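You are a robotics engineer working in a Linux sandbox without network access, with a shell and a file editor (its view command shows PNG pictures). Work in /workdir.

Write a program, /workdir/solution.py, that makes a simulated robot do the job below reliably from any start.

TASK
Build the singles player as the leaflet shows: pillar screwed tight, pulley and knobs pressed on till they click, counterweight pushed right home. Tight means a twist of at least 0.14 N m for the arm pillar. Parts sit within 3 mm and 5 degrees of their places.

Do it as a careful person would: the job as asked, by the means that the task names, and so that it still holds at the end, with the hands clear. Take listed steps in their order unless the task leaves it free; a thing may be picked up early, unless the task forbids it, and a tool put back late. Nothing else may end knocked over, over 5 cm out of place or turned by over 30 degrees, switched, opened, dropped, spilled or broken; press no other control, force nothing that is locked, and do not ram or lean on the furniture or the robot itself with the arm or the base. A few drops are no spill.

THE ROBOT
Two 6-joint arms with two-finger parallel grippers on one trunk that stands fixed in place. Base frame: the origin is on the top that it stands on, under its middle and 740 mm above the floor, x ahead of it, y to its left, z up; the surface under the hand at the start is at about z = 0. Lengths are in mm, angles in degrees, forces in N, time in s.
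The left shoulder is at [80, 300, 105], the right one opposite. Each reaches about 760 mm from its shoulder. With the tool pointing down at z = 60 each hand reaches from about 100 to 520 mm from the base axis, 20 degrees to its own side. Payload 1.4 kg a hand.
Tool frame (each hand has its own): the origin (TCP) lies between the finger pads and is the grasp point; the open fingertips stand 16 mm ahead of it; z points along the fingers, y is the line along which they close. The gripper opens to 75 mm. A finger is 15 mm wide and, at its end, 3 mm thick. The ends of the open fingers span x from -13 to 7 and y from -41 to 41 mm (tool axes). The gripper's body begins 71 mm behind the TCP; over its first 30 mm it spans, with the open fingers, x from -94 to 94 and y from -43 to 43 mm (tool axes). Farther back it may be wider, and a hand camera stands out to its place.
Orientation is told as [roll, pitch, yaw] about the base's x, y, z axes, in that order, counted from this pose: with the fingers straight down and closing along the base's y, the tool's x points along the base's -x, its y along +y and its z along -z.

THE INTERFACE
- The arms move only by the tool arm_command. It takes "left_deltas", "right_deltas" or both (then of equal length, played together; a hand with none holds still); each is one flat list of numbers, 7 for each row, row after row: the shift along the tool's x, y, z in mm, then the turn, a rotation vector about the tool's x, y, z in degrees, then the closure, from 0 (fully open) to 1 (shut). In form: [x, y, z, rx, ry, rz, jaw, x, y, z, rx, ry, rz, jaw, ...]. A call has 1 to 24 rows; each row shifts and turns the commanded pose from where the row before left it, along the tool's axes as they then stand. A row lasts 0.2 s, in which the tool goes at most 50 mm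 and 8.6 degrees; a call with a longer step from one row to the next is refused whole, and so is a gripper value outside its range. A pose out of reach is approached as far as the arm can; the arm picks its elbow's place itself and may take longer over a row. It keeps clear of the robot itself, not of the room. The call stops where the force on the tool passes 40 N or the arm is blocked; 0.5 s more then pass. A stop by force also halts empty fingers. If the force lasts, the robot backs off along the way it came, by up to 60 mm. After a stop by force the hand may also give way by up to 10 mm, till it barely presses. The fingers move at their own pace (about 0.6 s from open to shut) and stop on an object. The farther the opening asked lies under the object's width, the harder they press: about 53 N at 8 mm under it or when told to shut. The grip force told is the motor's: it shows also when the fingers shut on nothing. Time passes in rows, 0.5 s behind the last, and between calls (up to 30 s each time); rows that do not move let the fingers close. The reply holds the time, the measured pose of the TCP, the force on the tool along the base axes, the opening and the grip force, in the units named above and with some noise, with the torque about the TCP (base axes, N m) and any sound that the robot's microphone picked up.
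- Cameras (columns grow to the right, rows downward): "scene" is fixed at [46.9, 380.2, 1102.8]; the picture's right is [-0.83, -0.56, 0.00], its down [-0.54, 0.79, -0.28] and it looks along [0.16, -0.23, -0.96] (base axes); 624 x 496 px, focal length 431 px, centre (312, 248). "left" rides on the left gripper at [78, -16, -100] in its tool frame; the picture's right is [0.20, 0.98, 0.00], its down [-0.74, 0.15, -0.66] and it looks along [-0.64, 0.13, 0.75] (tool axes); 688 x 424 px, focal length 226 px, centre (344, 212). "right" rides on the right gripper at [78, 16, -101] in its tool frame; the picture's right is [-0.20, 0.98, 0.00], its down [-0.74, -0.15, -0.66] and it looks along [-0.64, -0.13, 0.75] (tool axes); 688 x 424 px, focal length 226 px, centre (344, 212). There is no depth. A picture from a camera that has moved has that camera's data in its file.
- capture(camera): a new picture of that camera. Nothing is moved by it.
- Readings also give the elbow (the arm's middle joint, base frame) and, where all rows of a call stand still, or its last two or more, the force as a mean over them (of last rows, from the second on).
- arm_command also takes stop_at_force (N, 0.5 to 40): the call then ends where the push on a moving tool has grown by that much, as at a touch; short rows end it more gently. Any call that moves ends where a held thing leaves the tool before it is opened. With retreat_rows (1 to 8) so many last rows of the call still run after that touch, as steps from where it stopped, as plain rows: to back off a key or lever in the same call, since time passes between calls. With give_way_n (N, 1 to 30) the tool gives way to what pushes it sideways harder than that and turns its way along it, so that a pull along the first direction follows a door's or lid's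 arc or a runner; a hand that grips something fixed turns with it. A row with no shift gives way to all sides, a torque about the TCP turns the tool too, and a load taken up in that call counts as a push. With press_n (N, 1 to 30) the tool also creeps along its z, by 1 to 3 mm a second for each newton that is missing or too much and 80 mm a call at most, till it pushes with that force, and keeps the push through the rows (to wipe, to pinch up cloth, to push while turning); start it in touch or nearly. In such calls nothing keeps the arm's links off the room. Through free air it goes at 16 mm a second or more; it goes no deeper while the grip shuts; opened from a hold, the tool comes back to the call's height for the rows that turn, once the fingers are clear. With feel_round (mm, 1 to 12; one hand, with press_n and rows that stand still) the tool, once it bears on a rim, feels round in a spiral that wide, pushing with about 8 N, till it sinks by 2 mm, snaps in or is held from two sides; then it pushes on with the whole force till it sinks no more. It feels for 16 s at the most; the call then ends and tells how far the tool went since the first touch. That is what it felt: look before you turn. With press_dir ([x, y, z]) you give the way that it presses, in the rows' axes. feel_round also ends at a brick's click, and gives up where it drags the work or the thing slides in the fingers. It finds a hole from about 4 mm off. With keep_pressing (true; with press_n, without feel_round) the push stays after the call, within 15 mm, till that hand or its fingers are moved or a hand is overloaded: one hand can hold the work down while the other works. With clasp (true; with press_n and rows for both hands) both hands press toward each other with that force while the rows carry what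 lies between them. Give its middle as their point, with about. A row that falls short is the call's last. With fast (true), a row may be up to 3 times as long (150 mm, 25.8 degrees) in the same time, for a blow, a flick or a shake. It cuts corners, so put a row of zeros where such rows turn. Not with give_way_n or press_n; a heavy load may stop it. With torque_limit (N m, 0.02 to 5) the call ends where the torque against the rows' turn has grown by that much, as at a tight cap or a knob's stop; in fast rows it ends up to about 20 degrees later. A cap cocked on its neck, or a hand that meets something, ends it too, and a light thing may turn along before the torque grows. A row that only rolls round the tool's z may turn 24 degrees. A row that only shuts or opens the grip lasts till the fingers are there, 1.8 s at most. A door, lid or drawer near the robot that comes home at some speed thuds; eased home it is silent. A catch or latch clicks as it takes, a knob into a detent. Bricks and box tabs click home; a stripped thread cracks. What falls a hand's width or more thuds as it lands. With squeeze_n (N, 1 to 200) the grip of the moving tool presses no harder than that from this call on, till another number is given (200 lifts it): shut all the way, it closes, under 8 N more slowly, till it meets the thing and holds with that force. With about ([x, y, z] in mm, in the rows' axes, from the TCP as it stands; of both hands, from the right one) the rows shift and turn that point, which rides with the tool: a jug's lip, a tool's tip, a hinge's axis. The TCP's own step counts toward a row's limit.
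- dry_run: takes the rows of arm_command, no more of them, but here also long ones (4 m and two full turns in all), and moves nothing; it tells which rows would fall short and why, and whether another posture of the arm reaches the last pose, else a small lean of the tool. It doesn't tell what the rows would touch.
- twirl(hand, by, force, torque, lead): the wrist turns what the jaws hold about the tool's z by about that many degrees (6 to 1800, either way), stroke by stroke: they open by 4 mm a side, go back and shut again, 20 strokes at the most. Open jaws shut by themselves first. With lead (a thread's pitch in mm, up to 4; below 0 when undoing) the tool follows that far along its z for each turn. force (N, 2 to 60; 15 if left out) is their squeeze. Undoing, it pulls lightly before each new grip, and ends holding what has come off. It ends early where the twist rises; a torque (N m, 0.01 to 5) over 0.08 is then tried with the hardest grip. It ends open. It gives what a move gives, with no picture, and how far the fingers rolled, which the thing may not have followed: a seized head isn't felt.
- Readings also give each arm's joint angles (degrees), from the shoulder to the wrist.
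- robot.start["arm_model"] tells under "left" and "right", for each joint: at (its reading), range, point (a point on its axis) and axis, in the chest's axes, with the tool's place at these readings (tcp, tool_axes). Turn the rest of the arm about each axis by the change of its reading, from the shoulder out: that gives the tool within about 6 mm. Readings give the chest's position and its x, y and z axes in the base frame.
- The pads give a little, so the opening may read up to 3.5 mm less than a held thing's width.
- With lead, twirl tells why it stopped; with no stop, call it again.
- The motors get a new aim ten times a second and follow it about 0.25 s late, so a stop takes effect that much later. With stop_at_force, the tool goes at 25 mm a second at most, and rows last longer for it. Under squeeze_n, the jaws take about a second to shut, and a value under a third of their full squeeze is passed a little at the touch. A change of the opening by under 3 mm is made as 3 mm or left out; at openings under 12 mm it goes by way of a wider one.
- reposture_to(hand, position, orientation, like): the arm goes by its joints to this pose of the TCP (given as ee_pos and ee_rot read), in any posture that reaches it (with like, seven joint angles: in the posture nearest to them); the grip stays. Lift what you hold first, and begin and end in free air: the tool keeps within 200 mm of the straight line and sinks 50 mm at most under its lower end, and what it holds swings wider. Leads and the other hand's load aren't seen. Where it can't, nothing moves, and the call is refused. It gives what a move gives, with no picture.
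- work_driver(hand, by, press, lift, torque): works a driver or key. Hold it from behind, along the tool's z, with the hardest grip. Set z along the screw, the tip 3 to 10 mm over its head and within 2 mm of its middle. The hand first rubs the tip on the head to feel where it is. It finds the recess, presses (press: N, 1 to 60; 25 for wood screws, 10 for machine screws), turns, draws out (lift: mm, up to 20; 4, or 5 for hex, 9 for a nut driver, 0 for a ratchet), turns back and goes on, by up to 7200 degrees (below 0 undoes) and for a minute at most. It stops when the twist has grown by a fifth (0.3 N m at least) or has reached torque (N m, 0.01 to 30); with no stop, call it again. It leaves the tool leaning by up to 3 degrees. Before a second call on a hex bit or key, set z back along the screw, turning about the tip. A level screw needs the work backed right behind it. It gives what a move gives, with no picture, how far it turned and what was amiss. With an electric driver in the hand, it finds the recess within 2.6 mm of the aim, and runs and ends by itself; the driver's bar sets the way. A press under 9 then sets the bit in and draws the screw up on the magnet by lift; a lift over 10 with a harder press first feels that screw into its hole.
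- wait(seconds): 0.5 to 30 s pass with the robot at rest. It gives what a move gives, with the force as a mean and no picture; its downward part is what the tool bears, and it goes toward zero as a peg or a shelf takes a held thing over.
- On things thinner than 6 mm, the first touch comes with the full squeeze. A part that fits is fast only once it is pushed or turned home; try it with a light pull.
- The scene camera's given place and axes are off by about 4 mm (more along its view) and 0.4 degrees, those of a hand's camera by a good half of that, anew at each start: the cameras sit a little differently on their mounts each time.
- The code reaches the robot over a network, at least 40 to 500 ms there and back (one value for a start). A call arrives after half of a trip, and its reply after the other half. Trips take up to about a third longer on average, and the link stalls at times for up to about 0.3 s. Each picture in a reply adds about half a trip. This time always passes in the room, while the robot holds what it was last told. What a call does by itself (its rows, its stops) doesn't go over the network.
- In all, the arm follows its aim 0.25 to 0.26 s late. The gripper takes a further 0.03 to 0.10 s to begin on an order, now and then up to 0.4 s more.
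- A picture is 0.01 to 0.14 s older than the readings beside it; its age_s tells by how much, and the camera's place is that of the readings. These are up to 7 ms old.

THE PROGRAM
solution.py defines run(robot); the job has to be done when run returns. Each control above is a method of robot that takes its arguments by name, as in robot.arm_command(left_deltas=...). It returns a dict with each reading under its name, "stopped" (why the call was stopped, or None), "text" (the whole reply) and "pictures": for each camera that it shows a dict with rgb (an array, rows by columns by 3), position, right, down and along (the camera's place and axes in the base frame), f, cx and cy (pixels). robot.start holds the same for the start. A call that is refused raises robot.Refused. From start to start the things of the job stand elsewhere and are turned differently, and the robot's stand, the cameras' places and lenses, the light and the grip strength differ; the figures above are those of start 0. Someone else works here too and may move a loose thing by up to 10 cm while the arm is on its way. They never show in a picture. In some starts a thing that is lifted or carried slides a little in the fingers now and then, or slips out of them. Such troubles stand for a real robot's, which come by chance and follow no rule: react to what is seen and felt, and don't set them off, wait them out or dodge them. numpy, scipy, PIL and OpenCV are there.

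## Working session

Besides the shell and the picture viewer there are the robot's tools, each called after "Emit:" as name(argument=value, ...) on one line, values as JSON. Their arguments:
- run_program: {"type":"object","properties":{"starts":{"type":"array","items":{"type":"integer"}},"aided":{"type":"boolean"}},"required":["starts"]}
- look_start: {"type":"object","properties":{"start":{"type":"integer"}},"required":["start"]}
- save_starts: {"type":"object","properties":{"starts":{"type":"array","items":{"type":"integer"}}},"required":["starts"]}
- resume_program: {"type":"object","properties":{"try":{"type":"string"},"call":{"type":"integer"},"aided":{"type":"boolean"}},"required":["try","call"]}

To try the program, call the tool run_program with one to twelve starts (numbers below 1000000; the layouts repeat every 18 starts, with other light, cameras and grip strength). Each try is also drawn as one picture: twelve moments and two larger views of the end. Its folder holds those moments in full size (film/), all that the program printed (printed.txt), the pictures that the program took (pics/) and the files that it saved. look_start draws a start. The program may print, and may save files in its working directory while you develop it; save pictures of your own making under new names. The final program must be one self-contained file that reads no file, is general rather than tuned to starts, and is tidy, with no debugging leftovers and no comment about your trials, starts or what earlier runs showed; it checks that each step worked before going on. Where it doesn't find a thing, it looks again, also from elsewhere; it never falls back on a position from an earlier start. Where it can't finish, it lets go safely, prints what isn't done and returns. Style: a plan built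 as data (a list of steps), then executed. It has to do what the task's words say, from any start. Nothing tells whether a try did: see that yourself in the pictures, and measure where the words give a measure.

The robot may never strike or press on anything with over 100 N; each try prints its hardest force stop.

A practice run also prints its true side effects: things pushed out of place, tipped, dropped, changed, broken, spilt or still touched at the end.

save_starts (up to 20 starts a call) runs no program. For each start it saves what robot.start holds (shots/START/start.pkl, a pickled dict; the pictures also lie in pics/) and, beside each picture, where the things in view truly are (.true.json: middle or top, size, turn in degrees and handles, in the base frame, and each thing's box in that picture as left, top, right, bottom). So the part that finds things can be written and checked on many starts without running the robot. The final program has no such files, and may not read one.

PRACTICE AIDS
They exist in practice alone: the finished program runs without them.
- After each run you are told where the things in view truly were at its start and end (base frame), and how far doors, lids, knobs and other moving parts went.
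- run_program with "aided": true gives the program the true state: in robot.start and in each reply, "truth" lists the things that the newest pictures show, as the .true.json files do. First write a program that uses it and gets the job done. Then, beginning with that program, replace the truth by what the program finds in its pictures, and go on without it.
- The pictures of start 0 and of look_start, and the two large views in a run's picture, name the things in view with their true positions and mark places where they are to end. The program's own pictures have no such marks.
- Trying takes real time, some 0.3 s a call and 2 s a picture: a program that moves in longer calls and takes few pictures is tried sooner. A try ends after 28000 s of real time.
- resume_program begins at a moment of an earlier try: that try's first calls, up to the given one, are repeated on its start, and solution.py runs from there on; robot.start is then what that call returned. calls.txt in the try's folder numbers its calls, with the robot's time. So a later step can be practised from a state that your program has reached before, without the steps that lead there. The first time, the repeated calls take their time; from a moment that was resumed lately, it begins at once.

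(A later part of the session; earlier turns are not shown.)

Emit:
run_program(starts=[93,76,78,83,84,85,82,73,74,87,88,89], aided=true)

```text
start 93: the program ran to its end; ended at 2425 s after 1547 calls; force stops 0; side effects: none; picture: runs/024_start93/film.png
truly, at the start (base frame, mm): walnut plinth middle [277.0, 135.0, 51.0], turned 167.0 degrees; brass bearing middle [141.0, 356.0, 10.0], turned -169.0 degrees; platter hub middle [216.0, 367.0, 18.0], turned -124.0 degrees; idler wheel middle [220.0, -204.0, 17.0], turned 6.0 degrees; spoked platter middle [401.0, 446.0, 13.0], turned -70.0 degrees; singles adapter middle [162.0, -80.0, 15.0], turned 154.0 degrees; arm rest middle [400.0, -235.0, 32.0], turned -90.0 degrees; tone arm middle [308.0, -89.0, 19.0], turned -90.0 degrees; counterweight middle [305.0, -165.0, 23.0], turned -90.0 degrees; motor pulley middle [138.0, 464.0, 8.0], turned 88.0 degrees; arm pillar middle [447.0, -153.0, 21.0], turned 72.0 degrees; speed knob middle [424.0, -271.0, 17.0], turned -89.0 degrees; volume knob middle [286.0, -288.0, 17.0], turned 103.0 degrees; blue work mat middle [305.0, 110.0, 7.0], turned -90.0 degrees; singles player leaflet middle [582.0, 97.0, 133.0], turned -89.0 degrees
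truly, at the end (base frame, mm): walnut plinth middle [278.0, 134.0, 51.0], turned 167.0 degrees; brass bearing middle [141.0, 356.0, 10.0], turned -169.0 degrees; platter hub middle [314.0, 121.0, 56.0], turned 148.0 degrees; idler wheel middle [337.0, 83.0, 55.0], turned 23.0 degrees; spoked platter middle [314.0, 121.0, 64.0], turned -102.0 degrees; singles adapter middle [367.0, 298.0, 15.0], turned 173.0 degrees; arm rest middle [392.0, -232.0, 32.0], turned -84.0 degrees; tone arm middle [308.0, -90.0, 19.0], turned -90.0 degrees; counterweight middle [305.0, -166.0, 23.0], turned -90.0 degrees; arm pillar middle [168.0, 101.0, 75.0], turned -31.0 degrees; speed knob middle [424.0, -271.0, 17.0], turned -89.0 degrees; volume knob middle [254.0, 226.0, 56.0], turned 109.0 degrees; blue work mat middle [306.0, 109.0, 7.0], turned -90.0 degrees
T 86 bearing no hand can get at the brass bearing
T 104 bearing no hand can get at the brass bearing
T 122 bearing no hand can get at the brass bearing
T 142 bearing no hand can get at the brass bearing
FAILED brass bearing no hand can get at the brass bearing
T 225 pulley the plinth is not where it was
T 784 adapter the singles adapter does not go on
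FAILED singles adapter 
T 1132 rest the plinth is not where it was
T 1214 rest the plinth is not where it was
T 1294 rest the plinth is not where it was
T 1369 rest the plinth is not where it was
FAILED arm rest 
LEFT OUT tone arm
LEFT OUT counterweight
T 1421 knob the plinth is not where it was
T 1471 knob the plinth is not where it was
LEFT OUT speed knob
calls 1547 pictures 205 wall 5985 cpu 217 sim 2425.2

start 76: the program ran to its end; ended at 1467 s after 1348 calls; force stops 0; side effects: none; picture: runs/024_start76/film.png
truly, at the start (base frame, mm): walnut plinth middle [369.0, 141.0, 51.0], turned -84.0 degrees; brass bearing middle [99.0, 168.0, 5.0], turned 172.0 degrees; platter hub middle [148.0, 386.0, 10.0], turned 161.0 degrees; idler wheel middle [189.0, -157.0, 13.0], turned -165.0 degrees; spoked platter middle [439.0, 520.0, 13.0], turned 73.0 degrees; singles adapter middle [125.0, 28.0, 7.0], turned 151.0 degrees; arm rest middle [450.0, -185.0, 32.0], turned -90.0 degrees; tone arm middle [358.0, -39.0, 19.0], turned -90.0 degrees; counterweight middle [355.0, -115.0, 23.0], turned -90.0 degrees; motor pulley middle [271.0, 532.0, 16.0], turned -161.0 degrees; arm pillar middle [489.0, -135.0, 21.0], turned 57.0 degrees; speed knob middle [373.0, -235.0, 17.0], turned 126.0 degrees; volume knob middle [323.0, -162.0, 17.0], turned -177.0 degrees; blue work mat middle [355.0, 160.0, 7.0], turned -90.0 degrees; singles player leaflet middle [637.0, 169.0, 133.0], turned -91.0 degrees
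truly, at the end (base frame, mm): walnut plinth middle [370.0, 142.0, 51.0], turned -84.0 degrees; idler wheel middle [398.0, 214.0, 55.0], turned -97.0 degrees; spoked platter middle [370.0, 180.0, 71.0], turned 5.0 degrees; singles adapter middle [371.0, 180.0, 83.0], turned -163.0 degrees; arm rest middle [349.0, 39.0, 70.0], turned -85.0 degrees; tone arm middle [382.0, 39.0, 89.0], turned -85.0 degrees; counterweight middle [463.0, 51.0, 90.0], turned 95.0 degrees; arm pillar middle [438.0, 48.0, 75.0], turned -80.0 degrees; speed knob middle [272.0, 244.0, 56.0], turned -124.0 degrees; volume knob middle [291.0, 88.0, 56.0], turned -157.0 degrees; blue work mat middle [355.0, 161.0, 7.0], turned -90.0 degrees
T 196 hub the left arm was stopped
T 980 counterweight the counterweight is not rightly between the fingers
calls 1348 pictures 151 wall 4940 cpu 116 sim 1467.2

start 78: the program ran to its end; ended at 746 s after 447 calls; force stops 0; side effects: none; picture: runs/024_start78/film.png
truly, at the start (base frame, mm): walnut plinth middle [358.0, 32.0, 51.0], turned 2.0 degrees; brass bearing middle [139.0, 102.0, 5.0], turned -173.0 degrees; platter hub middle [135.0, 222.0, 10.0], turned -28.0 degrees; idler wheel middle [167.0, 30.0, 9.0], turned -127.0 degrees; spoked platter middle [387.0, 353.0, 13.0], turned 4.0 degrees; singles adapter middle [197.0, -277.0, 14.0], turned 40.0 degrees; arm rest middle [450.0, -335.0, 32.0], turned -90.0 degrees; tone arm middle [358.0, -189.0, 19.0], turned -90.0 degrees; counterweight middle [355.0, -265.0, 23.0], turned -90.0 degrees; motor pulley middle [225.0, 279.0, 16.0], turned -112.0 degrees; arm pillar middle [443.0, -240.0, 21.0], turned 109.0 degrees; speed knob middle [331.0, -379.0, 17.0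], turned -132.0 degrees; volume knob middle [315.0, -335.0, 17.0], turned -90.0 degrees; blue work mat middle [355.0, 10.0, 7.0], turned -90.0 degrees; singles player leaflet middle [629.0, -11.0, 133.0], turned -91.0 degrees
truly, at the end (base frame, mm): walnut plinth middle [358.0, 32.0, 51.0], turned 2.0 degrees; platter hub middle [320.0, 36.0, 66.0], turned -161.0 degrees; idler wheel middle [288.0, 65.0, 55.0], turned -110.0 degrees; spoked platter middle [319.0, 36.0, 71.0], turned -88.0 degrees; singles adapter middle [320.0, 36.0, 83.0], turned 23.0 degrees; arm rest middle [450.0, -335.0, 32.0], turned -90.0 degrees; tone arm middle [358.0, -189.0, 19.0], turned -90.0 degrees; counterweight middle [355.0, -265.0, 23.0], turned -90.0 degrees; arm pillar middle [153.0, 67.0, 27.0], turned 134.0 degrees; speed knob middle [331.0, -379.0, 17.0], turned -132.0 degrees; volume knob middle [315.0, -335.0, 17.0], turned -90.0 degrees
T 385 pillar the right arm was stopped on its way
T 387 pillar the right arm was stopped on its way
T 389 pillar the right arm was stopped on its way
T 391 pillar the right arm was stopped on its way
T 393 pillar the right arm was stopped on its way
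T 395 pillar the right arm was stopped on its way
T 397 pillar the right arm was stopped on its way
T 399 pillar the right arm was stopped on its way
T 401 pillar the right arm was stopped on its way
T 403 pillar the right arm was stopped on its way
T 405 pillar the right arm was stopped on its way
T 407 pillar the right arm was stopped on its way
T 409 pillar the right arm was stopped on its way
FAILED arm pillar the right arm was stopped on its way
Stopped, as held. Not fitted: arm pillar, arm rest, tone arm, counterweight, volume knob, speed knob.
calls 447 pictures 64 wall 1638 cpu 70 sim 745.8

start 83: the program ran to its end; ended at 1238 s after 860 calls; force stops 0; side effects: none; picture: runs/024_start83/film.png
truly, at the start (base frame, mm): walnut plinth middle [344.0, -262.0, 51.0], turned 169.0 degrees; brass bearing middle [68.0, -163.0, 5.0], turned 46.0 degrees; platter hub middle [260.0, 70.0, 18.0], turned -91.0 degrees; idler wheel middle [92.0, -507.0, 9.0], turned 12.0 degrees; spoked platter middle [424.0, 109.0, 13.0], turned 100.0 degrees; singles adapter middle [246.0, -558.0, 15.0], turned 66.0 degrees; arm rest middle [452.0, -570.0, 32.0], turned -90.0 degrees; tone arm middle [361.0, -424.0, 19.0], turned -90.0 degrees; counterweight middle [358.0, -499.0, 23.0], turned -90.0 degrees; motor pulley middle [210.0, 79.0, 16.0], turned 103.0 degrees; arm pillar middle [420.0, -485.0, 21.0], turned -73.0 degrees; speed knob middle [395.0, -623.0, 17.0], turned 48.0 degrees; volume knob middle [317.0, -569.0, 17.0], turned -90.0 degrees; blue work mat middle [360.0, -224.0, 7.0], turned -90.0 degrees
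truly, at the end (base frame, mm): walnut plinth middle [345.0, -262.0, 51.0], turned 169.0 degrees; brass bearing middle [381.0, -273.0, 51.0], turned -98.0 degrees; platter hub middle [382.0, -274.0, 66.0], turned -145.0 degrees; idler wheel middle [406.0, -310.0, 55.0], turned 60.0 degrees; spoked platter middle [382.0, -274.0, 71.0], turned 79.0 degrees; singles adapter middle [382.0, -273.0, 83.0], turned 116.0 degrees; arm rest middle [253.0, -212.0, 70.0], turned -11.0 degrees; tone arm middle [243.0, -243.0, 89.0], turned 169.0 degrees; counterweight middle [232.0, -325.0, 90.0], turned 169.0 degrees; motor pulley middle [421.0, -331.0, 56.0], turned 33.0 degrees; arm pillar middle [236.0, -300.0, 75.0], turned -115.0 degrees; speed knob middle [471.0, -198.0, 56.0], turned 113.0 degrees; volume knob middle [316.0, -171.0, 56.0], turned -26.0 degrees; blue work mat middle [360.0, -224.0, 7.0], turned -90.0 degrees
calls 860 pictures 121 wall 3915 cpu 88 sim 1238.1

start 84: the program ran to its end; ended at 1222 s after 917 calls; force stops 0; side effects: none; picture: runs/024_start84/film.png
truly, at the start (base frame, mm): walnut plinth middle [340.0, 160.0, 51.0], turned -90.0 degrees; brass bearing middle [212.0, 358.0, 13.0], turned 37.0 degrees; platter hub middle [214.0, 434.0, 18.0], turned 106.0 degrees; idler wheel middle [136.0, -60.0, 9.0], turned 37.0 degrees; spoked platter middle [423.0, 462.0, 13.0], turned 87.0 degrees; singles adapter middle [121.0, 206.0, 7.0], turned -19.0 degrees; arm rest middle [450.0, -185.0, 32.0], turned -90.0 degrees; tone arm middle [491.0, 103.0, 19.0], turned 179.0 degrees; counterweight middle [355.0, -115.0, 23.0], turned -90.0 degrees; motor pulley middle [267.0, 529.0, 16.0], turned -126.0 degrees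; arm pillar middle [429.0, -66.0, 21.0], turned -131.0 degrees; speed knob middle [392.0, -223.0, 17.0], turned 83.0 degrees; volume knob middle [329.0, -240.0, 17.0], turned 126.0 degrees; blue work mat middle [355.0, 160.0, 7.0], turned -90.0 degrees; singles player leaflet middle [636.0, 189.0, 133.0], turned -92.0 degrees
truly, at the end (base frame, mm): walnut plinth middle [340.0, 160.0, 51.0], turned -90.0 degrees; spoked platter middle [345.0, 198.0, 71.0], turned 90.0 degrees; singles adapter middle [345.0, 198.0, 83.0], turned 57.0 degrees; arm rest middle [308.0, 60.0, 70.0], turned -90.0 degrees; tone arm middle [341.0, 55.0, 89.0], turned -90.0 degrees; counterweight middle [467.0, 56.0, 17.0], turned 62.0 degrees; arm pillar middle [398.0, 60.0, 75.0], turned -66.0 degrees; speed knob middle [392.0, -223.0, 17.0], turned 83.0 degrees; volume knob middle [329.0, -240.0, 17.0], turned 126.0 degrees; blue work mat middle [355.0, 160.0, 7.0], turned -90.0 degrees
T 912 counterweight the right arm cannot reach there
T 912 counterweight the right arm finds no free way
T 912 counterweight the right arm finds no free way
T 912 counterweight the right arm finds no free way
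T 912 counterweight the right arm finds no free way
T 912 counterweight the right arm finds no free way
T 912 counterweight the right arm finds no free way
T 912 counterweight the right arm finds no free way
T 912 counterweight the right arm finds no free way
T 912 counterweight the right arm finds no free way
T 912 counterweight the right arm finds no free way
T 912 counterweight the right arm finds no free way
T 912 counterweight the right arm finds no free way
FAILED counterweight the right arm finds no free way
Stopped, as held. Not fitted: counterweight, volume knob, speed knob.
calls 917 pictures 109 wall 3879 cpu 192 sim 1222.2

start 85: the program ran to its end; ended at 2019 s after 2603 calls; force stops 0; side effects: none; picture: runs/024_start85/film.png
truly, at the start (base frame, mm): walnut plinth middle [357.0, 252.0, 51.0], turned -11.0 degrees; brass bearing middle [205.0, 551.0, 13.0], turned -81.0 degrees; platter hub middle [139.0, 441.0, 10.0], turned 37.0 degrees; idler wheel middle [206.0, -48.0, 17.0], turned -10.0 degrees; spoked platter middle [368.0, 565.0, 13.0], turned 89.0 degrees; singles adapter middle [152.0, 73.0, 7.0], turned -145.0 degrees; arm rest middle [451.0, -89.0, 32.0], turned -90.0 degrees; tone arm middle [359.0, 56.0, 19.0], turned -90.0 degrees; counterweight middle [356.0, -19.0, 23.0], turned -90.0 degrees; motor pulley middle [54.0, 543.0, 8.0], turned 23.0 degrees; arm pillar middle [479.0, -46.0, 21.0], turned 91.0 degrees; speed knob middle [416.0, -89.0, 17.0], turned 135.0 degrees; volume knob middle [316.0, -89.0, 17.0], turned -90.0 degrees; blue work mat middle [355.0, 256.0, 7.0], turned -90.0 degrees; singles player leaflet middle [636.0, 270.0, 133.0], turned -88.0 degrees
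truly, at the end (base frame, mm): walnut plinth middle [358.0, 252.0, 51.0], turned -11.0 degrees; platter hub middle [321.0, 263.0, 66.0], turned -49.0 degrees; idler wheel middle [296.0, 300.0, 55.0], turned 8.0 degrees; spoked platter middle [321.0, 263.0, 71.0], turned 79.0 degrees; singles adapter middle [321.0, 264.0, 83.0], turned -81.0 degrees; arm rest middle [161.0, -2.0, 8.0], turned -45.0 degrees; tone arm middle [359.0, 56.0, 19.0], turned -90.0 degrees; counterweight middle [356.0, -19.0, 23.0], turned -90.0 degrees; arm pillar middle [467.0, 290.0, 75.0], turned 33.0 degrees; speed knob middle [232.0, 188.0, 56.0], turned -179.0 degrees; volume knob middle [386.0, 161.0, 56.0], turned -56.0 degrees; blue work mat middle [356.0, 256.0, 7.0], turned -90.0 degrees
T 172 pulley the motor pulley is not where it was
T 489 rest the arm rest is not where it was
T 507 rest the fingers have come down on something
T 512 rest the arm rest is not where it was
T 2512 rest the fingers have come down on something
FAILED arm rest 
LEFT OUT tone arm
LEFT OUT counterweight
calls 2603 pictures 130 wall 4687 cpu 225 sim 2019.1

start 82: the program ran to its end; ended at 1035 s after 771 calls; force stops 0; side effects: none; picture: runs/024_start82/film.png
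truly, at the start (base frame, mm): walnut plinth middle [306.0, 195.0, 51.0], turned -164.0 degrees; brass bearing middle [217.0, 371.0, 13.0], turned 16.0 degrees; spoked platter middle [467.0, 504.0, 13.0], turned -105.0 degrees; arm rest middle [450.0, -185.0, 32.0], turned -90.0 degrees; tone arm middle [418.0, -30.0, 19.0], turned -91.0 degrees; counterweight middle [355.0, -115.0, 23.0], turned -90.0 degrees; motor pulley middle [227.0, 435.0, 16.0], turned 148.0 degrees; arm pillar middle [426.0, -127.0, 21.0], turned 60.0 degrees; speed knob middle [331.0, -230.0, 17.0], turned 41.0 degrees; volume knob middle [315.0, -185.0, 17.0], turned -90.0 degrees; blue work mat middle [355.0, 160.0, 7.0], turned -90.0 degrees; singles player leaflet middle [644.0, 153.0, 133.0], turned -90.0 degrees
truly, at the end (base frame, mm): walnut plinth middle [306.0, 195.0, 51.0], turned -164.0 degrees; platter hub middle [344.0, 200.0, 66.0], turned 79.0 degrees; idler wheel middle [383.0, 179.0, 55.0], turned -133.0 degrees; spoked platter middle [345.0, 200.0, 71.0], turned -74.0 degrees; singles adapter middle [345.0, 200.0, 83.0], turned 116.0 degrees; arm rest middle [202.0, 198.0, 70.0], turned 16.0 degrees; tone arm middle [207.0, 165.0, 89.0], turned -164.0 degrees; motor pulley middle [405.0, 167.0, 56.0], turned 90.0 degrees; speed knob middle [390.0, 308.0, 56.0], turned 58.0 degrees; volume knob middle [240.0, 263.0, 56.0], turned 17.0 degrees; blue work mat middle [355.0, 160.0, 7.0], turned -90.0 degrees
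calls 771 pictures 106 wall 3357 cpu 92 sim 1035.2

start 73: the program ran to its end; ended at 1384 s after 886 calls; force stops 0; side effects: none; picture: runs/024_start73/film.png
truly, at the start (base frame, mm): walnut plinth middle [360.0, 252.0, 51.0], turned 10.0 degrees; brass bearing middle [112.0, 415.0, 5.0], turned -161.0 degrees; platter hub middle [148.0, 536.0, 10.0], turned 19.0 degrees; idler wheel middle [146.0, -56.0, 9.0], turned -134.0 degrees; spoked platter middle [393.0, 615.0, 13.0], turned 178.0 degrees; singles adapter middle [236.0, -54.0, 15.0], turned 39.0 degrees; arm rest middle [450.0, -85.0, 32.0], turned -90.0 degrees; tone arm middle [358.0, 61.0, 19.0], turned -90.0 degrees; counterweight middle [355.0, -15.0, 23.0], turned -90.0 degrees; motor pulley middle [269.0, 595.0, 16.0], turned -109.0 degrees; arm pillar middle [491.0, 22.0, 21.0], turned 170.0 degrees; speed knob middle [387.0, -129.0, 17.0], turned -100.0 degrees; volume knob middle [338.0, -107.0, 17.0], turned 48.0 degrees; blue work mat middle [355.0, 260.0, 7.0], turned -90.0 degrees; singles player leaflet middle [639.0, 277.0, 133.0], turned -90.0 degrees
truly, at the end (base frame, mm): walnut plinth middle [360.0, 252.0, 51.0], turned 10.0 degrees; platter hub middle [322.0, 251.0, 66.0], turned -59.0 degrees; idler wheel middle [286.0, 276.0, 55.0], turned -80.0 degrees; spoked platter middle [322.0, 251.0, 71.0], turned 100.0 degrees; singles adapter middle [322.0, 251.0, 83.0], turned 95.0 degrees; arm rest middle [465.0, 237.0, 70.0], turned 10.0 degrees; tone arm middle [463.0, 271.0, 89.0], turned 10.0 degrees; counterweight middle [444.0, 351.0, 90.0], turned 10.0 degrees; motor pulley middle [265.0, 291.0, 56.0], turned -170.0 degrees; arm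 pillar middle [449.0, 326.0, 75.0], turned -128.0 degrees; speed knob middle [265.0, 148.0, 56.0], turned -68.0 degrees; volume knob middle [419.0, 177.0, 56.0], turned 87.0 degrees; blue work mat middle [355.0, 260.0, 7.0], turned -90.0 degrees
T 827 knob the speed knob is not where it was
calls 886 pictures 114 wall 3986 cpu 112 sim 1383.7

start 74: the program ran to its end; ended at 1128 s after 1012 calls; force stops 0; side effects: none; picture: runs/024_start74/film.png
truly, at the start (base frame, mm): walnut plinth middle [290.0, -190.0, 51.0], turned -90.0 degrees; brass bearing middle [64.0, 72.0, 5.0], turned -5.0 degrees; platter hub middle [40.0, -159.0, 10.0], turned 174.0 degrees; idler wheel middle [182.0, -450.0, 17.0], turned -2.0 degrees; spoked platter middle [340.0, 103.0, 13.0], turned -54.0 degrees; singles adapter middle [-28.0, -349.0, 7.0], turned 111.0 degrees; arm rest middle [400.0, -535.0, 32.0], turned -90.0 degrees; tone arm middle [308.0, -389.0, 19.0], turned -90.0 degrees; counterweight middle [305.0, -465.0, 23.0], turned -90.0 degrees; motor pulley middle [157.0, 124.0, 16.0], turned -91.0 degrees; arm pillar middle [451.0, -459.0, 21.0], turned -139.0 degrees; speed knob middle [359.0, -527.0, 17.0], turned -34.0 degrees; volume knob middle [269.0, -518.0, 17.0], turned 19.0 degrees
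truly, at the end (base frame, mm): walnut plinth middle [290.0, -190.0, 51.0], turned -90.0 degrees; platter hub middle [295.0, -152.0, 66.0], turned 129.0 degrees; idler wheel middle [326.0, -121.0, 55.0], turned 72.0 degrees; spoked platter middle [295.0, -152.0, 71.0], turned -90.0 degrees; singles adapter middle [295.0, -152.0, 83.0], turned 22.0 degrees; arm rest middle [258.0, -290.0, 70.0], turned -90.0 degrees; tone arm middle [291.0, -295.0, 89.0], turned -90.0 degrees; counterweight middle [305.0, -465.0, 23.0], turned -90.0 degrees; motor pulley middle [344.0, -103.0, 56.0], turned -135.0 degrees; arm pillar middle [348.0, -290.0, 75.0], turned -122.0 degrees; speed knob middle [204.0, -78.0, 56.0], turned 54.0 degrees; volume knob middle [206.0, -235.0, 56.0], turned 64.0 degrees; blue work mat middle [305.0, -190.0, 7.0], turned -90.0 degrees
FAILED counterweight the counterweight does not seat
calls 1012 pictures 133 wall 3436 cpu 133 sim 1127.8

start 87: the program ran to its end; ended at 1216 s after 1011 calls; force stops 0; side effects: none; picture: runs/024_start87/film.png
truly, at the start (base frame, mm): walnut plinth middle [370.0, 135.0, 51.0], turned 0.0 degrees; brass bearing middle [207.0, 278.0, 13.0], turned -3.0 degrees; platter hub middle [251.0, 387.0, 18.0], turned -176.0 degrees; idler wheel middle [228.0, -154.0, 17.0], turned 100.0 degrees; spoked platter middle [468.0, 530.0, 13.0], turned 149.0 degrees; singles adapter middle [111.0, 138.0, 7.0], turned -62.0 degrees; arm rest middle [455.0, -163.0, 32.0], turned -90.0 degrees; tone arm middle [313.0, -20.0, 19.0], turned -96.0 degrees; counterweight middle [360.0, -93.0, 23.0], turned -90.0 degrees; motor pulley middle [104.0, 459.0, 8.0], turned -18.0 degrees; arm pillar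 middle [469.0, -120.0, 21.0], turned 120.0 degrees; speed knob middle [386.0, -134.0, 17.0], turned -135.0 degrees; volume knob middle [340.0, -217.0, 17.0], turned 124.0 degrees; blue work mat middle [361.0, 182.0, 7.0], turned -90.0 degrees; singles player leaflet middle [643.0, 50.0, 133.0], turned -91.0 degrees
truly, at the end (base frame, mm): walnut plinth middle [370.0, 135.0, 51.0], turned 0.0 degrees; platter hub middle [332.0, 139.0, 66.0], turned 124.0 degrees; idler wheel middle [301.0, 170.0, 55.0], turned 146.0 degrees; spoked platter middle [331.0, 140.0, 71.0], turned 91.0 degrees; singles adapter middle [332.0, 139.0, 83.0], turned -31.0 degrees; arm rest middle [470.0, 103.0, 70.0], turned 1.0 degrees; tone arm middle [474.0, 136.0, 89.0], turned 0.0 degrees; counterweight middle [469.0, 218.0, 90.0], turned -179.0 degrees; arm pillar middle [469.0, 193.0, 75.0], turned 24.0 degrees; speed knob middle [258.0, 48.0, 56.0], turned -105.0 degrees; volume knob middle [415.0, 51.0, 56.0], turned -174.0 degrees; blue work mat middle [361.0, 182.0, 7.0], turned -90.0 degrees
T 91 bearing no hand can get at the brass bearing
T 301 platter the left arm was stopped on its way
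T 852 counterweight the counterweight is not rightly between the fingers
T 917 knob the volume knob is not where it was
calls 1011 pictures 126 wall 3614 cpu 112 sim 1216.4

start 88: the program ran to its end; ended at 1065 s after 771 calls; force stops 0; side effects: none; picture: runs/024_start88/film.png
truly, at the start (base frame, mm): walnut plinth middle [340.0, 260.0, 51.0], turned -90.0 degrees; brass bearing middle [127.0, 432.0, 5.0], turned -51.0 degrees; platter hub middle [181.0, 326.0, 15.0], turned 108.0 degrees; idler wheel middle [121.0, 108.0, 9.0], turned 153.0 degrees; spoked platter middle [415.0, 609.0, 13.0], turned 52.0 degrees; singles adapter middle [208.0, 30.0, 15.0], turned -113.0 degrees; arm rest middle [450.0, -85.0, 32.0], turned -90.0 degrees; tone arm middle [358.0, 61.0, 19.0], turned -90.0 degrees; counterweight middle [355.0, -15.0, 23.0], turned -90.0 degrees; motor pulley middle [76.0, 494.0, 8.0], turned -102.0 degrees; arm pillar middle [482.0, -6.0, 21.0], turned -19.0 degrees; speed knob middle [400.0, -126.0, 17.0], turned -78.0 degrees; volume knob middle [337.0, -115.0, 17.0], turned -59.0 degrees; blue work mat middle [355.0, 260.0, 7.0], turned -90.0 degrees; singles player leaflet middle [632.0, 252.0, 133.0], turned -92.0 degrees
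truly, at the end (base frame, mm): walnut plinth middle [340.0, 260.0, 51.0], turned -90.0 degrees; platter hub middle [345.0, 298.0, 66.0], turned -118.0 degrees; idler wheel middle [376.0, 329.0, 55.0], turned -117.0 degrees; spoked platter middle [345.0, 298.0, 71.0], turned 0.0 degrees; singles adapter middle [345.0, 298.0, 83.0], turned -54.0 degrees; arm rest middle [309.0, 160.0, 70.0], turned -90.0 degrees; tone arm middle [341.0, 156.0, 89.0], turned -90.0 degrees; counterweight middle [423.0, 160.0, 90.0], turned -90.0 degrees; motor pulley middle [394.0, 347.0, 56.0], turned 168.0 degrees; arm pillar middle [398.0, 160.0, 75.0], turned -10.0 degrees; speed knob middle [254.0, 372.0, 56.0], turned -61.0 degrees; volume knob middle [256.0, 215.0, 56.0], turned -13.0 degrees; blue work mat middle [355.0, 260.0, 7.0], turned -90.0 degrees
calls 771 pictures 114 wall 3163 cpu 98 sim 1065.0

start 89: the program ran to its end; ended at 934 s after 829 calls; force stops 0; side effects: none; picture: runs/024_start89/film.png
truly, at the start (base frame, mm): walnut plinth middle [290.0, 110.0, 51.0], turned -90.0 degrees; brass bearing middle [88.0, 48.0, 5.0], turned 43.0 degrees; platter hub middle [169.0, 387.0, 18.0], turned -38.0 degrees; idler wheel middle [59.0, -99.0, 9.0], turned 146.0 degrees; spoked platter middle [337.0, 413.0, 13.0], turned 159.0 degrees; singles adapter middle [102.0, -25.0, 7.0], turned 95.0 degrees; arm rest middle [400.0, -235.0, 32.0], turned -90.0 degrees; tone arm middle [308.0, -89.0, 19.0], turned -90.0 degrees; counterweight middle [305.0, -165.0, 23.0], turned -90.0 degrees; motor pulley middle [190.0, 451.0, 16.0], turned -37.0 degrees; arm pillar middle [407.0, -144.0, 21.0], turned 63.0 degrees; speed knob middle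 [351.0, -210.0, 17.0], turned -90.0 degrees; volume knob middle [283.0, -270.0, 17.0], turned -136.0 degrees; blue work mat middle [305.0, 110.0, 7.0], turned -90.0 degrees; singles player leaflet middle [583.0, 135.0, 133.0], turned -92.0 degrees
truly, at the end (base frame, mm): walnut plinth middle [290.0, 111.0, 51.0], turned -90.0 degrees; platter hub middle [295.0, 149.0, 66.0], turned -128.0 degrees; idler wheel middle [326.0, 179.0, 55.0], turned -169.0 degrees; spoked platter middle [295.0, 149.0, 71.0], turned 90.0 degrees; singles adapter middle [295.0, 148.0, 83.0], turned 140.0 degrees; arm rest middle [258.0, 10.0, 70.0], turned -90.0 degrees; tone arm middle [291.0, 6.0, 89.0], turned -90.0 degrees; counterweight middle [373.0, 11.0, 90.0], turned -90.0 degrees; motor pulley middle [344.0, 198.0, 56.0], turned -96.0 degrees; arm pillar middle [348.0, 11.0, 75.0], turned -100.0 degrees; speed knob middle [204.0, 223.0, 56.0], turned 1.0 degrees; volume knob middle [206.0, 66.0, 56.0], turned -76.0 degrees
T 428 pillar the arm pillar is not where it was
calls 829 pictures 105 wall 3071 cpu 80 sim 934.4
```

```bash
cd /workdir; diff -r src /tmp/src_024 && echo same; grep -n "bearing" runs/024_start93/log.txt | cut -c1-170 | head; grep -n "bearing" runs/024_start87/log.txt | cut -c1-170 | head -6; grep -n -m1 -B8 -A3 "TROUBLE" runs/024_start78/log.txt | cut -c1-330
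```

```text
same
6:[79 t215] find brass bearing 32 0.79 [140. 357.  10.] 22  TRUE [141.0, 356.0, 10.0] yaw -169.0 tilt 22
15:[82 t215] plan brass bearing left to [220. 570.   4.] cost [1.4 4.1] q [-37.  13. 131.  70.  87. -16.] [-33.  21. 119.  48. 127. -79.]
16:[86 t256] study bearing merit [0.93 0.89] change [-4.2 -1.3 -3.8 -0.1 22.1  0. ] at [139. 356.   5.] 0  TRUE [141.0, 356.0, 10.0] yaw -169.0 tilt 22
17:[86 t256] TROUBLE brass bearing no hand can get at the brass bearing
18:[98 t288] find brass bearing 3 0.7 [140. 357.   9.] 18  TRUE [141.0, 356.0, 10.0] yaw -169.0 tilt 22
19:[101 t288] plan brass bearing left to [220. 570.   4.] cost [1.3 4.1] q [-24.  14. 132.  69.  94. -15.] [-33.  21. 119.  48. 127. -79.]
20:[104 t295] study bearing merit [0.92 0.89] change [-3.8  1.  -3.3  0.6 18.4  0. ] at [139. 358.   5.] 0  TRUE [141.0, 356.0, 10.0] yaw -169.0 tilt 22
21:[104 t295] TROUBLE brass bearing no hand can get at the brass bearing
22:[116 t324] find brass bearing 4 0.77 [140. 358.   9.] 19  TRUE [141.0, 356.0, 10.0] yaw -169.0 tilt 22
23:[119 t324] plan brass bearing left to [220. 570.   4.] cost [1.2 4.1] q [-25.  13. 132.  69.  94. -15.] [-33.  21. 119.  48. 127. -79.]
6:[79 t204] find brass bearing 32 0.73 [204. 277.  12.] 34  TRUE [207.0, 278.0, 13.0] yaw -3.0 tilt 0
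15:[86 t204] plan brass bearing left final cost [0.1 0.6] q [  7. -31. 149.  49.  93.  23.] [ 10.   9. 116.  54.  65.  84.]
16:[91 t228] study bearing merit [0.85 0.79] change [  0.5   1.9 -10.   -4.8  33.7   0. ] at [212. 282.   5.] 0  TRUE [207.0, 278.0, 13.0] yaw -3.0 tilt 0
17:[91 t228] TROUBLE brass bearing no hand can get at the brass bearing
18:[105 t256] find brass bearing 4 0.87 [206. 277.  13.] 0  TRUE [207.0, 278.0, 13.0] yaw -3.0 tilt 0
19:[120 t256] plan brass bearing left final cost [0.1 0. ] q [  6. -26. 146.  50.  91.  19.] [ 31.  11. 105.  53.  88.   0.]
107-[353 t620]   seat sup [0.75] [-0.4 -0.2 -0.6  0.1 -0.2 -0.1]
108-[353 t620] check adapter merit [0.84 0.8 ] [ 0.4  0.1  1.1 -0.2  0.6  0. ] fast False  TRUE rel[ 0.3  0.2 -0.2] yaw 23.0 tilt 0 plinth [358.0, 32.0] 2.0
109-== checkpoint 353: built 6
110-[373 t620] plan arm pillar right to [160.   0.   4.] cost [0.6 3.9] q [  8.   3. 135.  -5.  83. -12.] [ 90.  36.  88.  73. 114. -44.]
111-[376 t638] study pillar merit [0.77 0.74] change [ 0.   0.9 -0.9  0.2  0.   0. ] at [ 454. -236.   21.] 90  TRUE [443.0, -240.0, 21.0] yaw 109.0 tilt 90
112-[379 t644] grasp right lean 45 width -1.6 miss [ 0.9 -0.2  0.5  0.  -0.1  0.2]
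113-[381 t646]   held sup 0.86 291 slid [-0.7 -0.3  0.2  0.   0.1  0. ] 
114-   [384] arm_command : right hand out of reach, approached as far as the arm can: row 8 (row 8: the arm would meet the other arm; short by 4.0 mm and 1.0 degrees)
115:[385 t656] TROUBLE arm pillar the right arm was stopped on its way
116-   [386] arm_command : right hand out of reach, approached as far as the arm can: row 1 (row 1: the arm would meet the other arm; short by 15.0 mm and 3.0 degrees)
117-[387 t659] TROUBLE arm pillar the right arm was stopped on its way
118-   [388] arm_command : right hand out of reach, approached as far as the arm can: row 1 (row 1: the arm would meet the other arm; short by 17.0 mm and 3.0 degrees)
```

```bash
cd /workdir; grep -n -m1 -B22 -A3 "TROUBLE" runs/024_start84/log.txt | cut -c1-220; echo; grep -n "counterweight" runs/024_start74/log.txt | cut -c1-200 | head -14
```

```text
227-[877 t1141]   held sup 0.71 117 slid [ 2.  -0.1 -4.2  0.   0.1  0. ]  TRUE rel[-0.3  9.  33. ] yaw 91.0 tilt 89
228-[877 t1141]   seat sup [0.77] [ 1.4 -1.1  1.9 -0.1 -0.2  0.1]
229-    [880] creep 30.2 True short 30.1 lateral [ 3.4 -4.7 12.6] rot [ 1.2  1.8 -0.2]
230-[881 t1146]   held sup 0.69 105 slid [ 2.2 -0.3 -3.8  0.   0.1  0. ]  TRUE rel[ 1.7 17.  31. ] yaw 90.0 tilt 92
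231-[881 t1146]   seat sup [0.77] [ 0.2 -3.1  2.9  0.1 -0.1  0.1]
232-    [888] creep 23.2 True short 23.0 lateral [ 0.  -2.2  0.1] rot [-1.6  2.3  0.1]
233-    [890] push 3.5 short 3.4 miss [-1.9 -4.1  4.5  0.  -0.6  0.5] f [13.4, 7.7, 3.5]
234-[892 t1158]   held sup 0.78 153 slid [ 2.1 -0.2 -3.8  0.   0.2  0. ]  TRUE rel[ 3.7 -6.  26. ] yaw 90.0 tilt 89
235-[892 t1158]   seat sup [0.79] [-1.  -1.7 -0.5  0.  -0.4  0. ]
236-[892 t1158] enter 24.0 of 25.7
237-[895 t1161]   held sup 0.8 176 slid [ 2.3  0.  -4.3  0.   0.2  0. ]  TRUE rel[ 1.7 -8.  32. ] yaw 90.0 tilt 89
238-[895 t1161]   seat sup [0.79] [ 1.  -1.3  1.9 -0.1  0.   0. ]
239-    [898] creep 30.2 True short 29.6 lateral [ 2.2 -2.9  8. ] rot [ 1.   1.6 -0.1]
240-[899 t1165]   held sup 0.73 122 slid [ 2.4  0.  -4.4  0.   0.2  0. ]  TRUE rel[ 3.7 13.  31. ] yaw 89.0 tilt 92
241-[899 t1165]   seat sup [0.77] [-0.3 -3.   2.4  0.   0.   0.1]
242-    [905] creep 23.2 True short 22.9 lateral [ 1.5 -3.   5.3] rot [-0.6  3.   0.1]
243-    [907] push 3.5 short -11.7 miss [15.6 -4.9 11.9  1.1  2.8 -0.2] f [7.0, 5.2, 0.6]
244-[909 t1177]   held sup 0.91 15 slid [ 3.1  0.  -3.8  0.   0.2  0. ]  TRUE rel[ 3.7 17.   9. ] yaw 89.0 tilt 93
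245-[909 t1177]   seat sup [0.75] [-0.1 -1.5  0.6 -0.2 -0.1  0. ]
246-[909 t1177] enter 6.2 of 25.7
247-[912 t1181]   held sup 0.48 86 slid [ 1.3 -1.  -3.   0.   0.2  0. ]  TRUE rel[ 5.7 32.  28. ] yaw 88.0 tilt 95
248-[912 t1181]   seat sup [0.21 0.64 0.54 0.2  0.13 0.13 0.13] [-3.1 -8.4  7.9  0.7 -0.3  0.8]
249:[912 t1181] TROUBLE counterweight the right arm cannot reach there
250-[912 t1181] TROUBLE counterweight the right arm finds no free way
251-[912 t1181] TROUBLE counterweight the right arm finds no free way
252-[912 t1181] TROUBLE counterweight the right arm finds no free way

11:[84 t216] find counterweight 31 0.73 [ 307. -465.   23.] 90  TRUE [305.0, -465.0, 23.0] yaw -90.0 tilt 90
222:[835 t913] plan counterweight right final cost [0. 0.] q [-34.   5. 119.  43.  82. -34.] [  2.   5. 104.  57.  90.   1.]
223:[837 t917] study counterweight merit [0.65 0.53] change [-1.6 11.9  1.8 89.6 -3.6  0. ] at [ 300. -462.   25.] 92  TRUE [305.0, -465.0, 23.0] yaw -90.0 tilt 90
224:[837 t917] plan counterweight right to [ 376. -414.   20.] cost [0. 0.] q [-36.   8. 116.  51.  98.  53.] [-18.  18. 105.  55.  83. -64.]
225:[839 t922] study counterweight merit [0.83 0.81] change [ 11.6  -6.6   4.2 -44.1 -73.9   0. ] at [ 304. -466.   24.] 83  TRUE [305.0, -465.0, 23.0] yaw -90.0 tilt 90
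226:[839 t922] plan counterweight right to [ 376. -414.   20.] cost [0. 0.] q [-33.  10. 113.  50.  86. -29.] [-22.  15. 108.  51.  76. -67.]
227:[841 t928] study counterweight merit [0.69 0.55] change [ -3.5  -3.7   7.5 -42.   76.2   0. ] at [ 306. -462.   25.] 94  TRUE [305.0, -465.0, 23.0] yaw -90.0 tilt 90
228:[841 t928] plan counterweight right final cost [1.4 0. ] q [ -28.   21.  101.   77.   87. -115.] [  2.   5. 104.  57.  90.   1.]
229:[843 t933] study counterweight merit [0.81 0.79] change [  9.1   3.8   8.2  52.8 -70.6   0. ] at [ 305. -463.   23.] 90  TRUE [305.0, -465.0, 23.0] yaw -90.0 tilt 90
230:[843 t933] plan counterweight right to [ 376. -414.   20.] cost [0. 0.] q [-31.  11. 113.  50.  86. -33.] [-18.  18. 105.  55.  83. -64.]
231:[845 t938] study counterweight merit [0.68 0.55] change [-8.9  1.6 11.9 -3.9 87.9  0. ] at [ 302. -463.   25.] 93  TRUE [305.0, -465.0, 23.0] yaw -90.0 tilt 90
232:[845 t938] plan counterweight right to [ 376. -414.   20.] cost [0. 0.] q [-36.   8. 116.  51.  98.  54.] [-18.  18. 105.  55.  83. -64.]
233:[847 t944] study counterweight merit [0.79 0.77] change [ 10.9  -5.6   5.8 -53.  -69.9   0. ] at [ 305. -466.   23.] 90  TRUE [305.0, -465.0, 23.0] yaw -90.0 tilt 90
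234:[847 t944] plan counterweight right to [ 376. -414.   20.] cost [0. 0.] q [-32.  11. 113.  50.  86. -30.] [-18.  18. 105.  55.  83. -64.]
```

```bash
cd /workdir; sed -n 214,228p runs/024_start84/log.txt | cut -c1-220; cat dev/why.py dev/pv.py; echo; grep -n -A32 "checkpoint.*built 7" runs/024_start85/log.txt | cut -c1-200 | head -60
```

```text
[851 t1113]   held sup 0.86 30 slid [ 2.8 -0.4 -3.5  0.   0.1  0. ]  TRUE rel[ 3.7 22.  13. ] yaw 89.0 tilt 92
[851 t1113]   seat sup [0.67] [-0.4 -1.9  0.1 -0.1 -0.4  0.1]
[851 t1113] enter 10.7 of 25.7
[854 t1117]   held sup 0.71 103 slid [ 1.7 -0.7 -3.3  0.   0.1  0. ]  TRUE rel[ 2.7 21.  34. ] yaw 90.0 tilt 92
[854 t1117]   seat sup [0.75] [ 1.3 -1.3  2.  -0.1 -0.2  0. ]
    [857] creep 30.2 True short 30.7 lateral [ 1.4 -3.2  5.2] rot [0.1 1.3 0. ]
[858 t1121]   held sup 0.67 123 slid [ 1.8 -0.2 -3.4  0.   0.1  0. ]  TRUE rel[ 2.7 10.  32. ] yaw 90.0 tilt 92
[858 t1121]   seat sup [0.75] [-0.5 -1.9  1.6 -0.1 -0.4  0.2]
    [870] creep 23.2 True short 23.7 lateral [ 0.6 -1.7  2.2] rot [1.  1.4 0.1]
    [872] push 3.5 short 5.0 miss [-2.7 -2.9  7.3 -0.4 -1.1  0.5] f [5.4, 1.3, -0.4]
[874 t1138]   held sup 0.67 103 slid [ 1.9 -0.2 -3.4  0.   0.1  0. ]  TRUE rel[ 1.7 10.  26. ] yaw 90.0 tilt 89
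[874 t1138]   seat sup [0.77] [-0.8 -2.1 -0.7 -0.2 -0.5  0.1]
[874 t1138] enter 23.8 of 25.7
[877 t1141]   held sup 0.71 117 slid [ 2.  -0.1 -4.2  0.   0.1  0. ]  TRUE rel[-0.3  9.  33. ] yaw 91.0 tilt 89
[877 t1141]   seat sup [0.77] [ 1.4 -1.1  1.9 -0.1 -0.2  0.1]
from pv import *
def cell(run,n=None):
    f='/workdir/runs/'+run;d=_pk_load(f) if 0 else __import__('pickle').load(open(f+'/data.pkl','rb'))
    class F:
        start=__import__('pickle').load(open('/workdir/shots/0/start.pkl','rb'))
        class Refused(Exception): pass
        def dry_run(**k): raise F.Refused
    spy=Spy(F);c=spy.restore(f,n or max(d['cks']),Builder);return c,d
if __name__=='__main__':
  for run in sys.argv[1:]:
    c,d=cell(run);st=PLAN[len(c.built)];P=Planner(c,st);X=c.loose[st.part]
    print(run,st.part.name,'seatings',len(P.seatings()),'takings',len(P.takings(X)),X[:3,3],angle_between(X[:3,2],UP),'dry runs',sum(l[0]=='dry_run' for l in d['log']))
import sys;sys.path.insert(0,'/workdir/dev')
from solh import *
def views_of(folder):
    """{call: view with the calibrated pose}, truth after each call"""
    f='/workdir/runs/'+folder;R=Replay(f,_pk_load(f)['n0']);d=_pk_load(f)
    class F: start=__import__('pickle').load(open('/workdir/shots/0/start.pkl','rb'));Refused=Exception
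    spy=Spy(F);c=spy.restore(f,min(d['cks']),Cell);T=dict(spy.truth);out={}
    for i,(n,k,r,p) in enumerate(d['log']):
        for t in r.get('truth') or []: T[t['name']]=t
        if 't' in r:
            for a in c.arms: a.take(r)
        if n=='capture' and k['camera']!='scene':
            arm=c.arms[k['camera']=='right'];out[i+1+d['n0']]=(arm,arm.q,arm.width,R.files[i],p[k['camera']],dict(T),c.other(arm).q)
    def get(n):
        arm,q,w,file,p,T,q2=out[n];rgb=cv2.imread(file)[...,::-1].copy();v=View(dict(p,rgb=rgb));v.names=arm.camera.colour_names(v);v.arm,v.q,v.width,v.truth=arm,q,w,T;v.beside=sum(c.other(arm).body(q2),[]);arm.aim_view(v);return v
    return c,get,out,d
def _pk_load(f): return __import__('pickle').load(open(f+'/data.pkl','rb'))
def tile(v,solids,centre,half=45,sc=5,draw=True):
    u=v.pixels(centre[None])[0].round().astype(int);o=u-half
    im=cv2.resize(np.pad(v.rgb[...,::-1],((200,200),(200,200),(0,0)))[o[1]+200:o[1]+200+2*half,o[0]+200:o[0]+200+2*half],None,fx=sc,fy=sc,interpolation=cv2.INTER_CUBIC)
    if draw:
        P=np.vstack([s.edges(v.eye)[0] for s in solids]);P=P[v.sees(P,(),solids)]
        for x,y in (v.pixels(P)-o+.5)*sc-.5: cv2.circle(im,(int(round(x)),int(round(y))),1,(0,255,0),-1)
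    return im
def sheet(ims,n=4):
    h=max(i.shape[0] for i in ims);w=max(i.shape[1] for i in ims)
    ims=[np.pad(i,((0,h-i.shape[0]),(0,w-i.shape[1]),(0,0))) for i in ims];ims+=[0*ims[0]]*(-len(ims)%n)
    cv2.imwrite('/workdir/dev/v.png',np.vstack([np.hstack(ims[i:i+n]) for i in range(0,len(ims),n)]))
def seat_of(v,c,part):
    f=fit([v],PLINTH,c.plinth,(5,5,4,1,1,1.5));return f.pose@PLAN[PARTS.index(part)].seat

156:== checkpoint 481: built 7
157-[481 t896] plan arm rest left final cost [0.4 0.2] q [ 40.  54.  45.  59.  65. -41.] [ 13.   9. 107.  32.  89.   7.]
158-[486 t908] study rest merit [0.82 0.73] change [-9.8 -6.3  0.   0.   0.   4.4] at [458. -99.  28.] 0  TRUE [451.0, -89.0, 32.0] yaw -89.0 tilt 0
159-[486 t908] plan arm rest left final cost [0.6 1.1] q [ 53.  46.  64.  39. 124.  52.] [  -1.   33.   75.   81.   44. -101.]
160-[489 t917] study rest merit [0.48 0.53] change [0. 0. 0. 0. 0. 0.] at [458. -99.  28.] 0  TRUE [451.0, -89.0, 32.0] yaw -89.0 tilt 0
161-[489 t917] TROUBLE arm rest the arm rest is not where it was
162-[500 t949] find arm rest 4 0.68 [452. -89.  28.] 1  TRUE [451.0, -89.0, 32.0] yaw -89.0 tilt 0
163-[500 t949] plan arm rest left final cost [0.4 0.2] q [ 40.  53.  47.  56.  65. -39.] [ 13.   9. 107.  32.  89.   7.]
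164-[505 t968] study rest merit [0.85 0.78] change [ 4.8  1.3 -0.5  0.4  0.6  1.1] at [453. -94.  28.] 0  TRUE [451.0, -89.0, 32.0] yaw -89.0 tilt 0
165-[507 t974] TROUBLE arm rest the fingers have come down on something
166-[509 t977] plan arm rest left final cost [0.6 1.1] q [ 53.  44.  68.  37. 123.  51.] [  -1.   33.   75.   81.   44. -101.]
167-[512 t984] study rest merit [0.31 0.31] change [0. 0. 0. 0. 0. 0.] at [453. -94.  28.] 0  TRUE [449.0, -120.0, 16.0] yaw -105.0 tilt 90
168-[512 t984] TROUBLE arm rest the arm rest is not where it was
169-[524 t1016] find arm rest 4 0.77 [ 451. -115.   16.] 90  TRUE [449.0, -120.0, 16.0] yaw -105.0 tilt 90
170-[548 t1016] plan arm rest right to [220.   0.   8.] cost [1.3 0.8] q [  4.  29. 106.  37.  51. 105.] [ 81.   8. 122.  39. 139.  78.]
171-[550 t1033] study rest merit [0.75 0.67] change [   0.     1.4   50.1 -179.9    0.     0. ] at [ 448. -126.   16.] 90  TRUE [449.0, -120.0, 16.0] yaw -105.0 tilt 90
172-[799 t1033] plan arm rest right to [146.  14.   8.] cost [0.1 0.3] q [ 29.  43.  67.  70.  87. -53.] [ 61.   9. 119.  51.  87. 108.]
173-[802 t1134] study rest merit [0.81 0.72] change [ 0.   0.8  0.9 -1.1  0.   0. ] at [ 450. -125.   16.] 90  TRUE [449.0, -120.0, 16.0] yaw -105.0 tilt 90
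174-[805 t1139] grasp right lean 0 width -0.3 miss [ 0.7 -1.3  0.2 -0.1  0.1 -0.1]
175-[807 t1141]   held sup 0.67 102 slid [ 1.4 -0.8  1.3  0.   0.   0. ] 
176-[810 t1148]   held sup 0.71 101 slid [ 1.1 -0.4  1.4  0.   0.   0. ] 
177-    [816] push 3 short -0.6 miss [-0.6 -1.7  1.   0.   0.3  0. ] f [1.9, 1.3, 8.5]
178-[820 t1161] study rest merit [0.83 0.74] change [  0.   -0.4  48.2 179.7   0.    0. ] at [165.  -7.   8.] 90  TRUE [162.0, -5.0, 8.0] yaw 135.0 tilt 90
179-[1069 t1161] plan arm rest right to [146.  14.   8.] cost [0.1 0.3] q [ 78.  17. 108.  54.  87. -55.] [ 61.   9. 119.  51.  87. 108.]
180-[1073 t1258] study rest merit [0.81 0.75] change [ 0.   0.   1.3 -0.4  0.   0. ] at [165.  -6.   8.] 90  TRUE [162.0, -5.0, 8.0] yaw 135.0 tilt 90
181-[1077 t1264] grasp right lean 0 width -0.3 miss [ 0.9 -0.1  0.8  0.   0.2  0.1]
182-[1079 t1266]   held sup 0.8 98 slid [-0.3 -1.   0.3  0.   0.   0. ] 
183-[1083 t1276]   held sup 0.74 98 slid [-0.4 -0.5  0.2  0.   0.   0. ] 
184-    [1087] push 3 short -0.8 miss [-0.2  0.2  0.8  0.1  0.3  0. ] f [-0.1, 1.1, 6.2]
185-[1091 t1286] study rest merit [0.81 0.72] change [   0.    -0.2   47.3 -179.8    0.     0. ] at [166.  -6.   8.] 90  TRUE [163.0, -3.0, 8.0] yaw -45.0 tilt 90
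186-[1340 t1286] plan arm rest right to [146.  14.   8.] cost [0.1 0.3] q [ 78.  17. 108.  54.  87. -56.] [ 61.   9. 119.  51.  87. 108.]
187-[1344 t1381] study rest merit [0.83 0.76] change [ 0.   0.   1.5 -0.2  0.   0. ] at [165.  -4.   8.] 90  TRUE [163.0, -3.0, 8.0] yaw -45.0 tilt 90
188-[1348 t1387] grasp right lean 0 width -0.3 miss [ 0.5 -0.4 -0.6  0.2 -0.5  0.2]
--
222:== checkpoint 2514: built 7
223:== checkpoint 2514: built 7
224:== checkpoint 2514: built 7
225-[2514 t1904] plan volume knob left final cost [0. 0.] q [56. 39. 73. 51. 86.  2.] [ 22.  12. 103.  48.  87.   2.]
226-[2518 t1917] study knob merit [0.85 0.8 ] change [-0.8  0.8  0.   0.   0.   0. ] at [315. -89.  17.] 0  TRUE [316.0, -89.0, 17.0] yaw -90.0 tilt 0
227-[2526 t1927] grasp left lean 15 width -2.1 miss [0.3 0.2 0.4 0.9 0.1 0.2]
228-[2528 t1929]   held sup 0.71 137 slid [-0.3  0.6 -0.4  0.   0.   0. ] 
229-[2530 t1932]   held sup 0.72 135 slid [ 0.   0.5 -1.1  0.   0.   0. ]  TRUE rel[-2.3  0.7 18. ] yaw -56.0 tilt 1
230-[2530 t1932]   seat sup [0.62] [ 1.1  1.1  0.6 -0.1  0.   0.2]
231-    [2532] creep 13.5 True short 10.7 lateral [ 1.5 -0.3 -0.4] rot [0.1 0.8 0.2]
232-[2533 t1936]   held sup 0.73 136 slid [ 0.3  0.5 -1.5  0.   0.1  0. ]  TRUE rel[-1.5  1.9 11. ] yaw -56.0 tilt 1
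233-[2533 t1936]   seat sup [0.6] [ 0.4 -0.3  0.  -0.1  0.3  0.1]
234-    [2537] creep 6.5 True short 6.3 lateral [0.  0.2 0. ] rot [0.6 1.2 0.4]
235-    [2540] push 4 short 0.7 miss [ 0.2 -0.9 -0.2  0.1 -0.3  0.1] f [3.3, -0.4, 10.5]
236-[2540 t1944] enter 0.7 of 9
237-   [2544] arm_command : heard: snap
238-    [2544] push 30 short -0.1 miss [ 1.6  0.9  1.9  0.  -0.5  0. ] f [0.7, -0.7, 17.2] snap
239-[2548 t1954]   seat sup [0.61] [ 0.6 -0.4  0.6 -0.1  0.1  0. ]
240-[2548 t1954] check knob merit [0.86 0.82] [-0.5 -0.1  0.6 -0.6  0.2  0. ] fast False  TRUE rel[-0.2  0.1  0. ] yaw -56.0 tilt 0 plinth [358.0, 252.0] -11.0
241-== checkpoint 2548: built 8
242-[2565 t1954] plan speed knob left final cost [0.1 0.1] q [47. 46. 61. 48. 88.  8.] [ 37. -26. 137.  51. 102.  45.]
243-[2567 t1964] study knob merit [0.85 0.77] change [-0.8  0.   0.   0.   0.   0. ] at [415. -89.  17.] 0  TRUE [416.0, -89.0, 17.0] yaw 135.0 tilt 0
244-[2575 t1973] grasp left lean 22 width -1.5 miss [-1.3  0.7 -3.7  1.3  0.   0.2]
245-[2577 t1975]   held sup 0.69 100 slid [0.9 0.3 1.5 0.  0.  0. ] 
246-[2579 t1980]   held sup 0.73 101 slid [1.1 0.3 1.  0.  0.  0. ]  TRUE rel[-0.3 -0.8 17. ] yaw -176.0 tilt 2
247-[2579 t1980]   seat sup [0.72] [ 1.8 -0.1  0.7  0.1  0.   0.3]
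```

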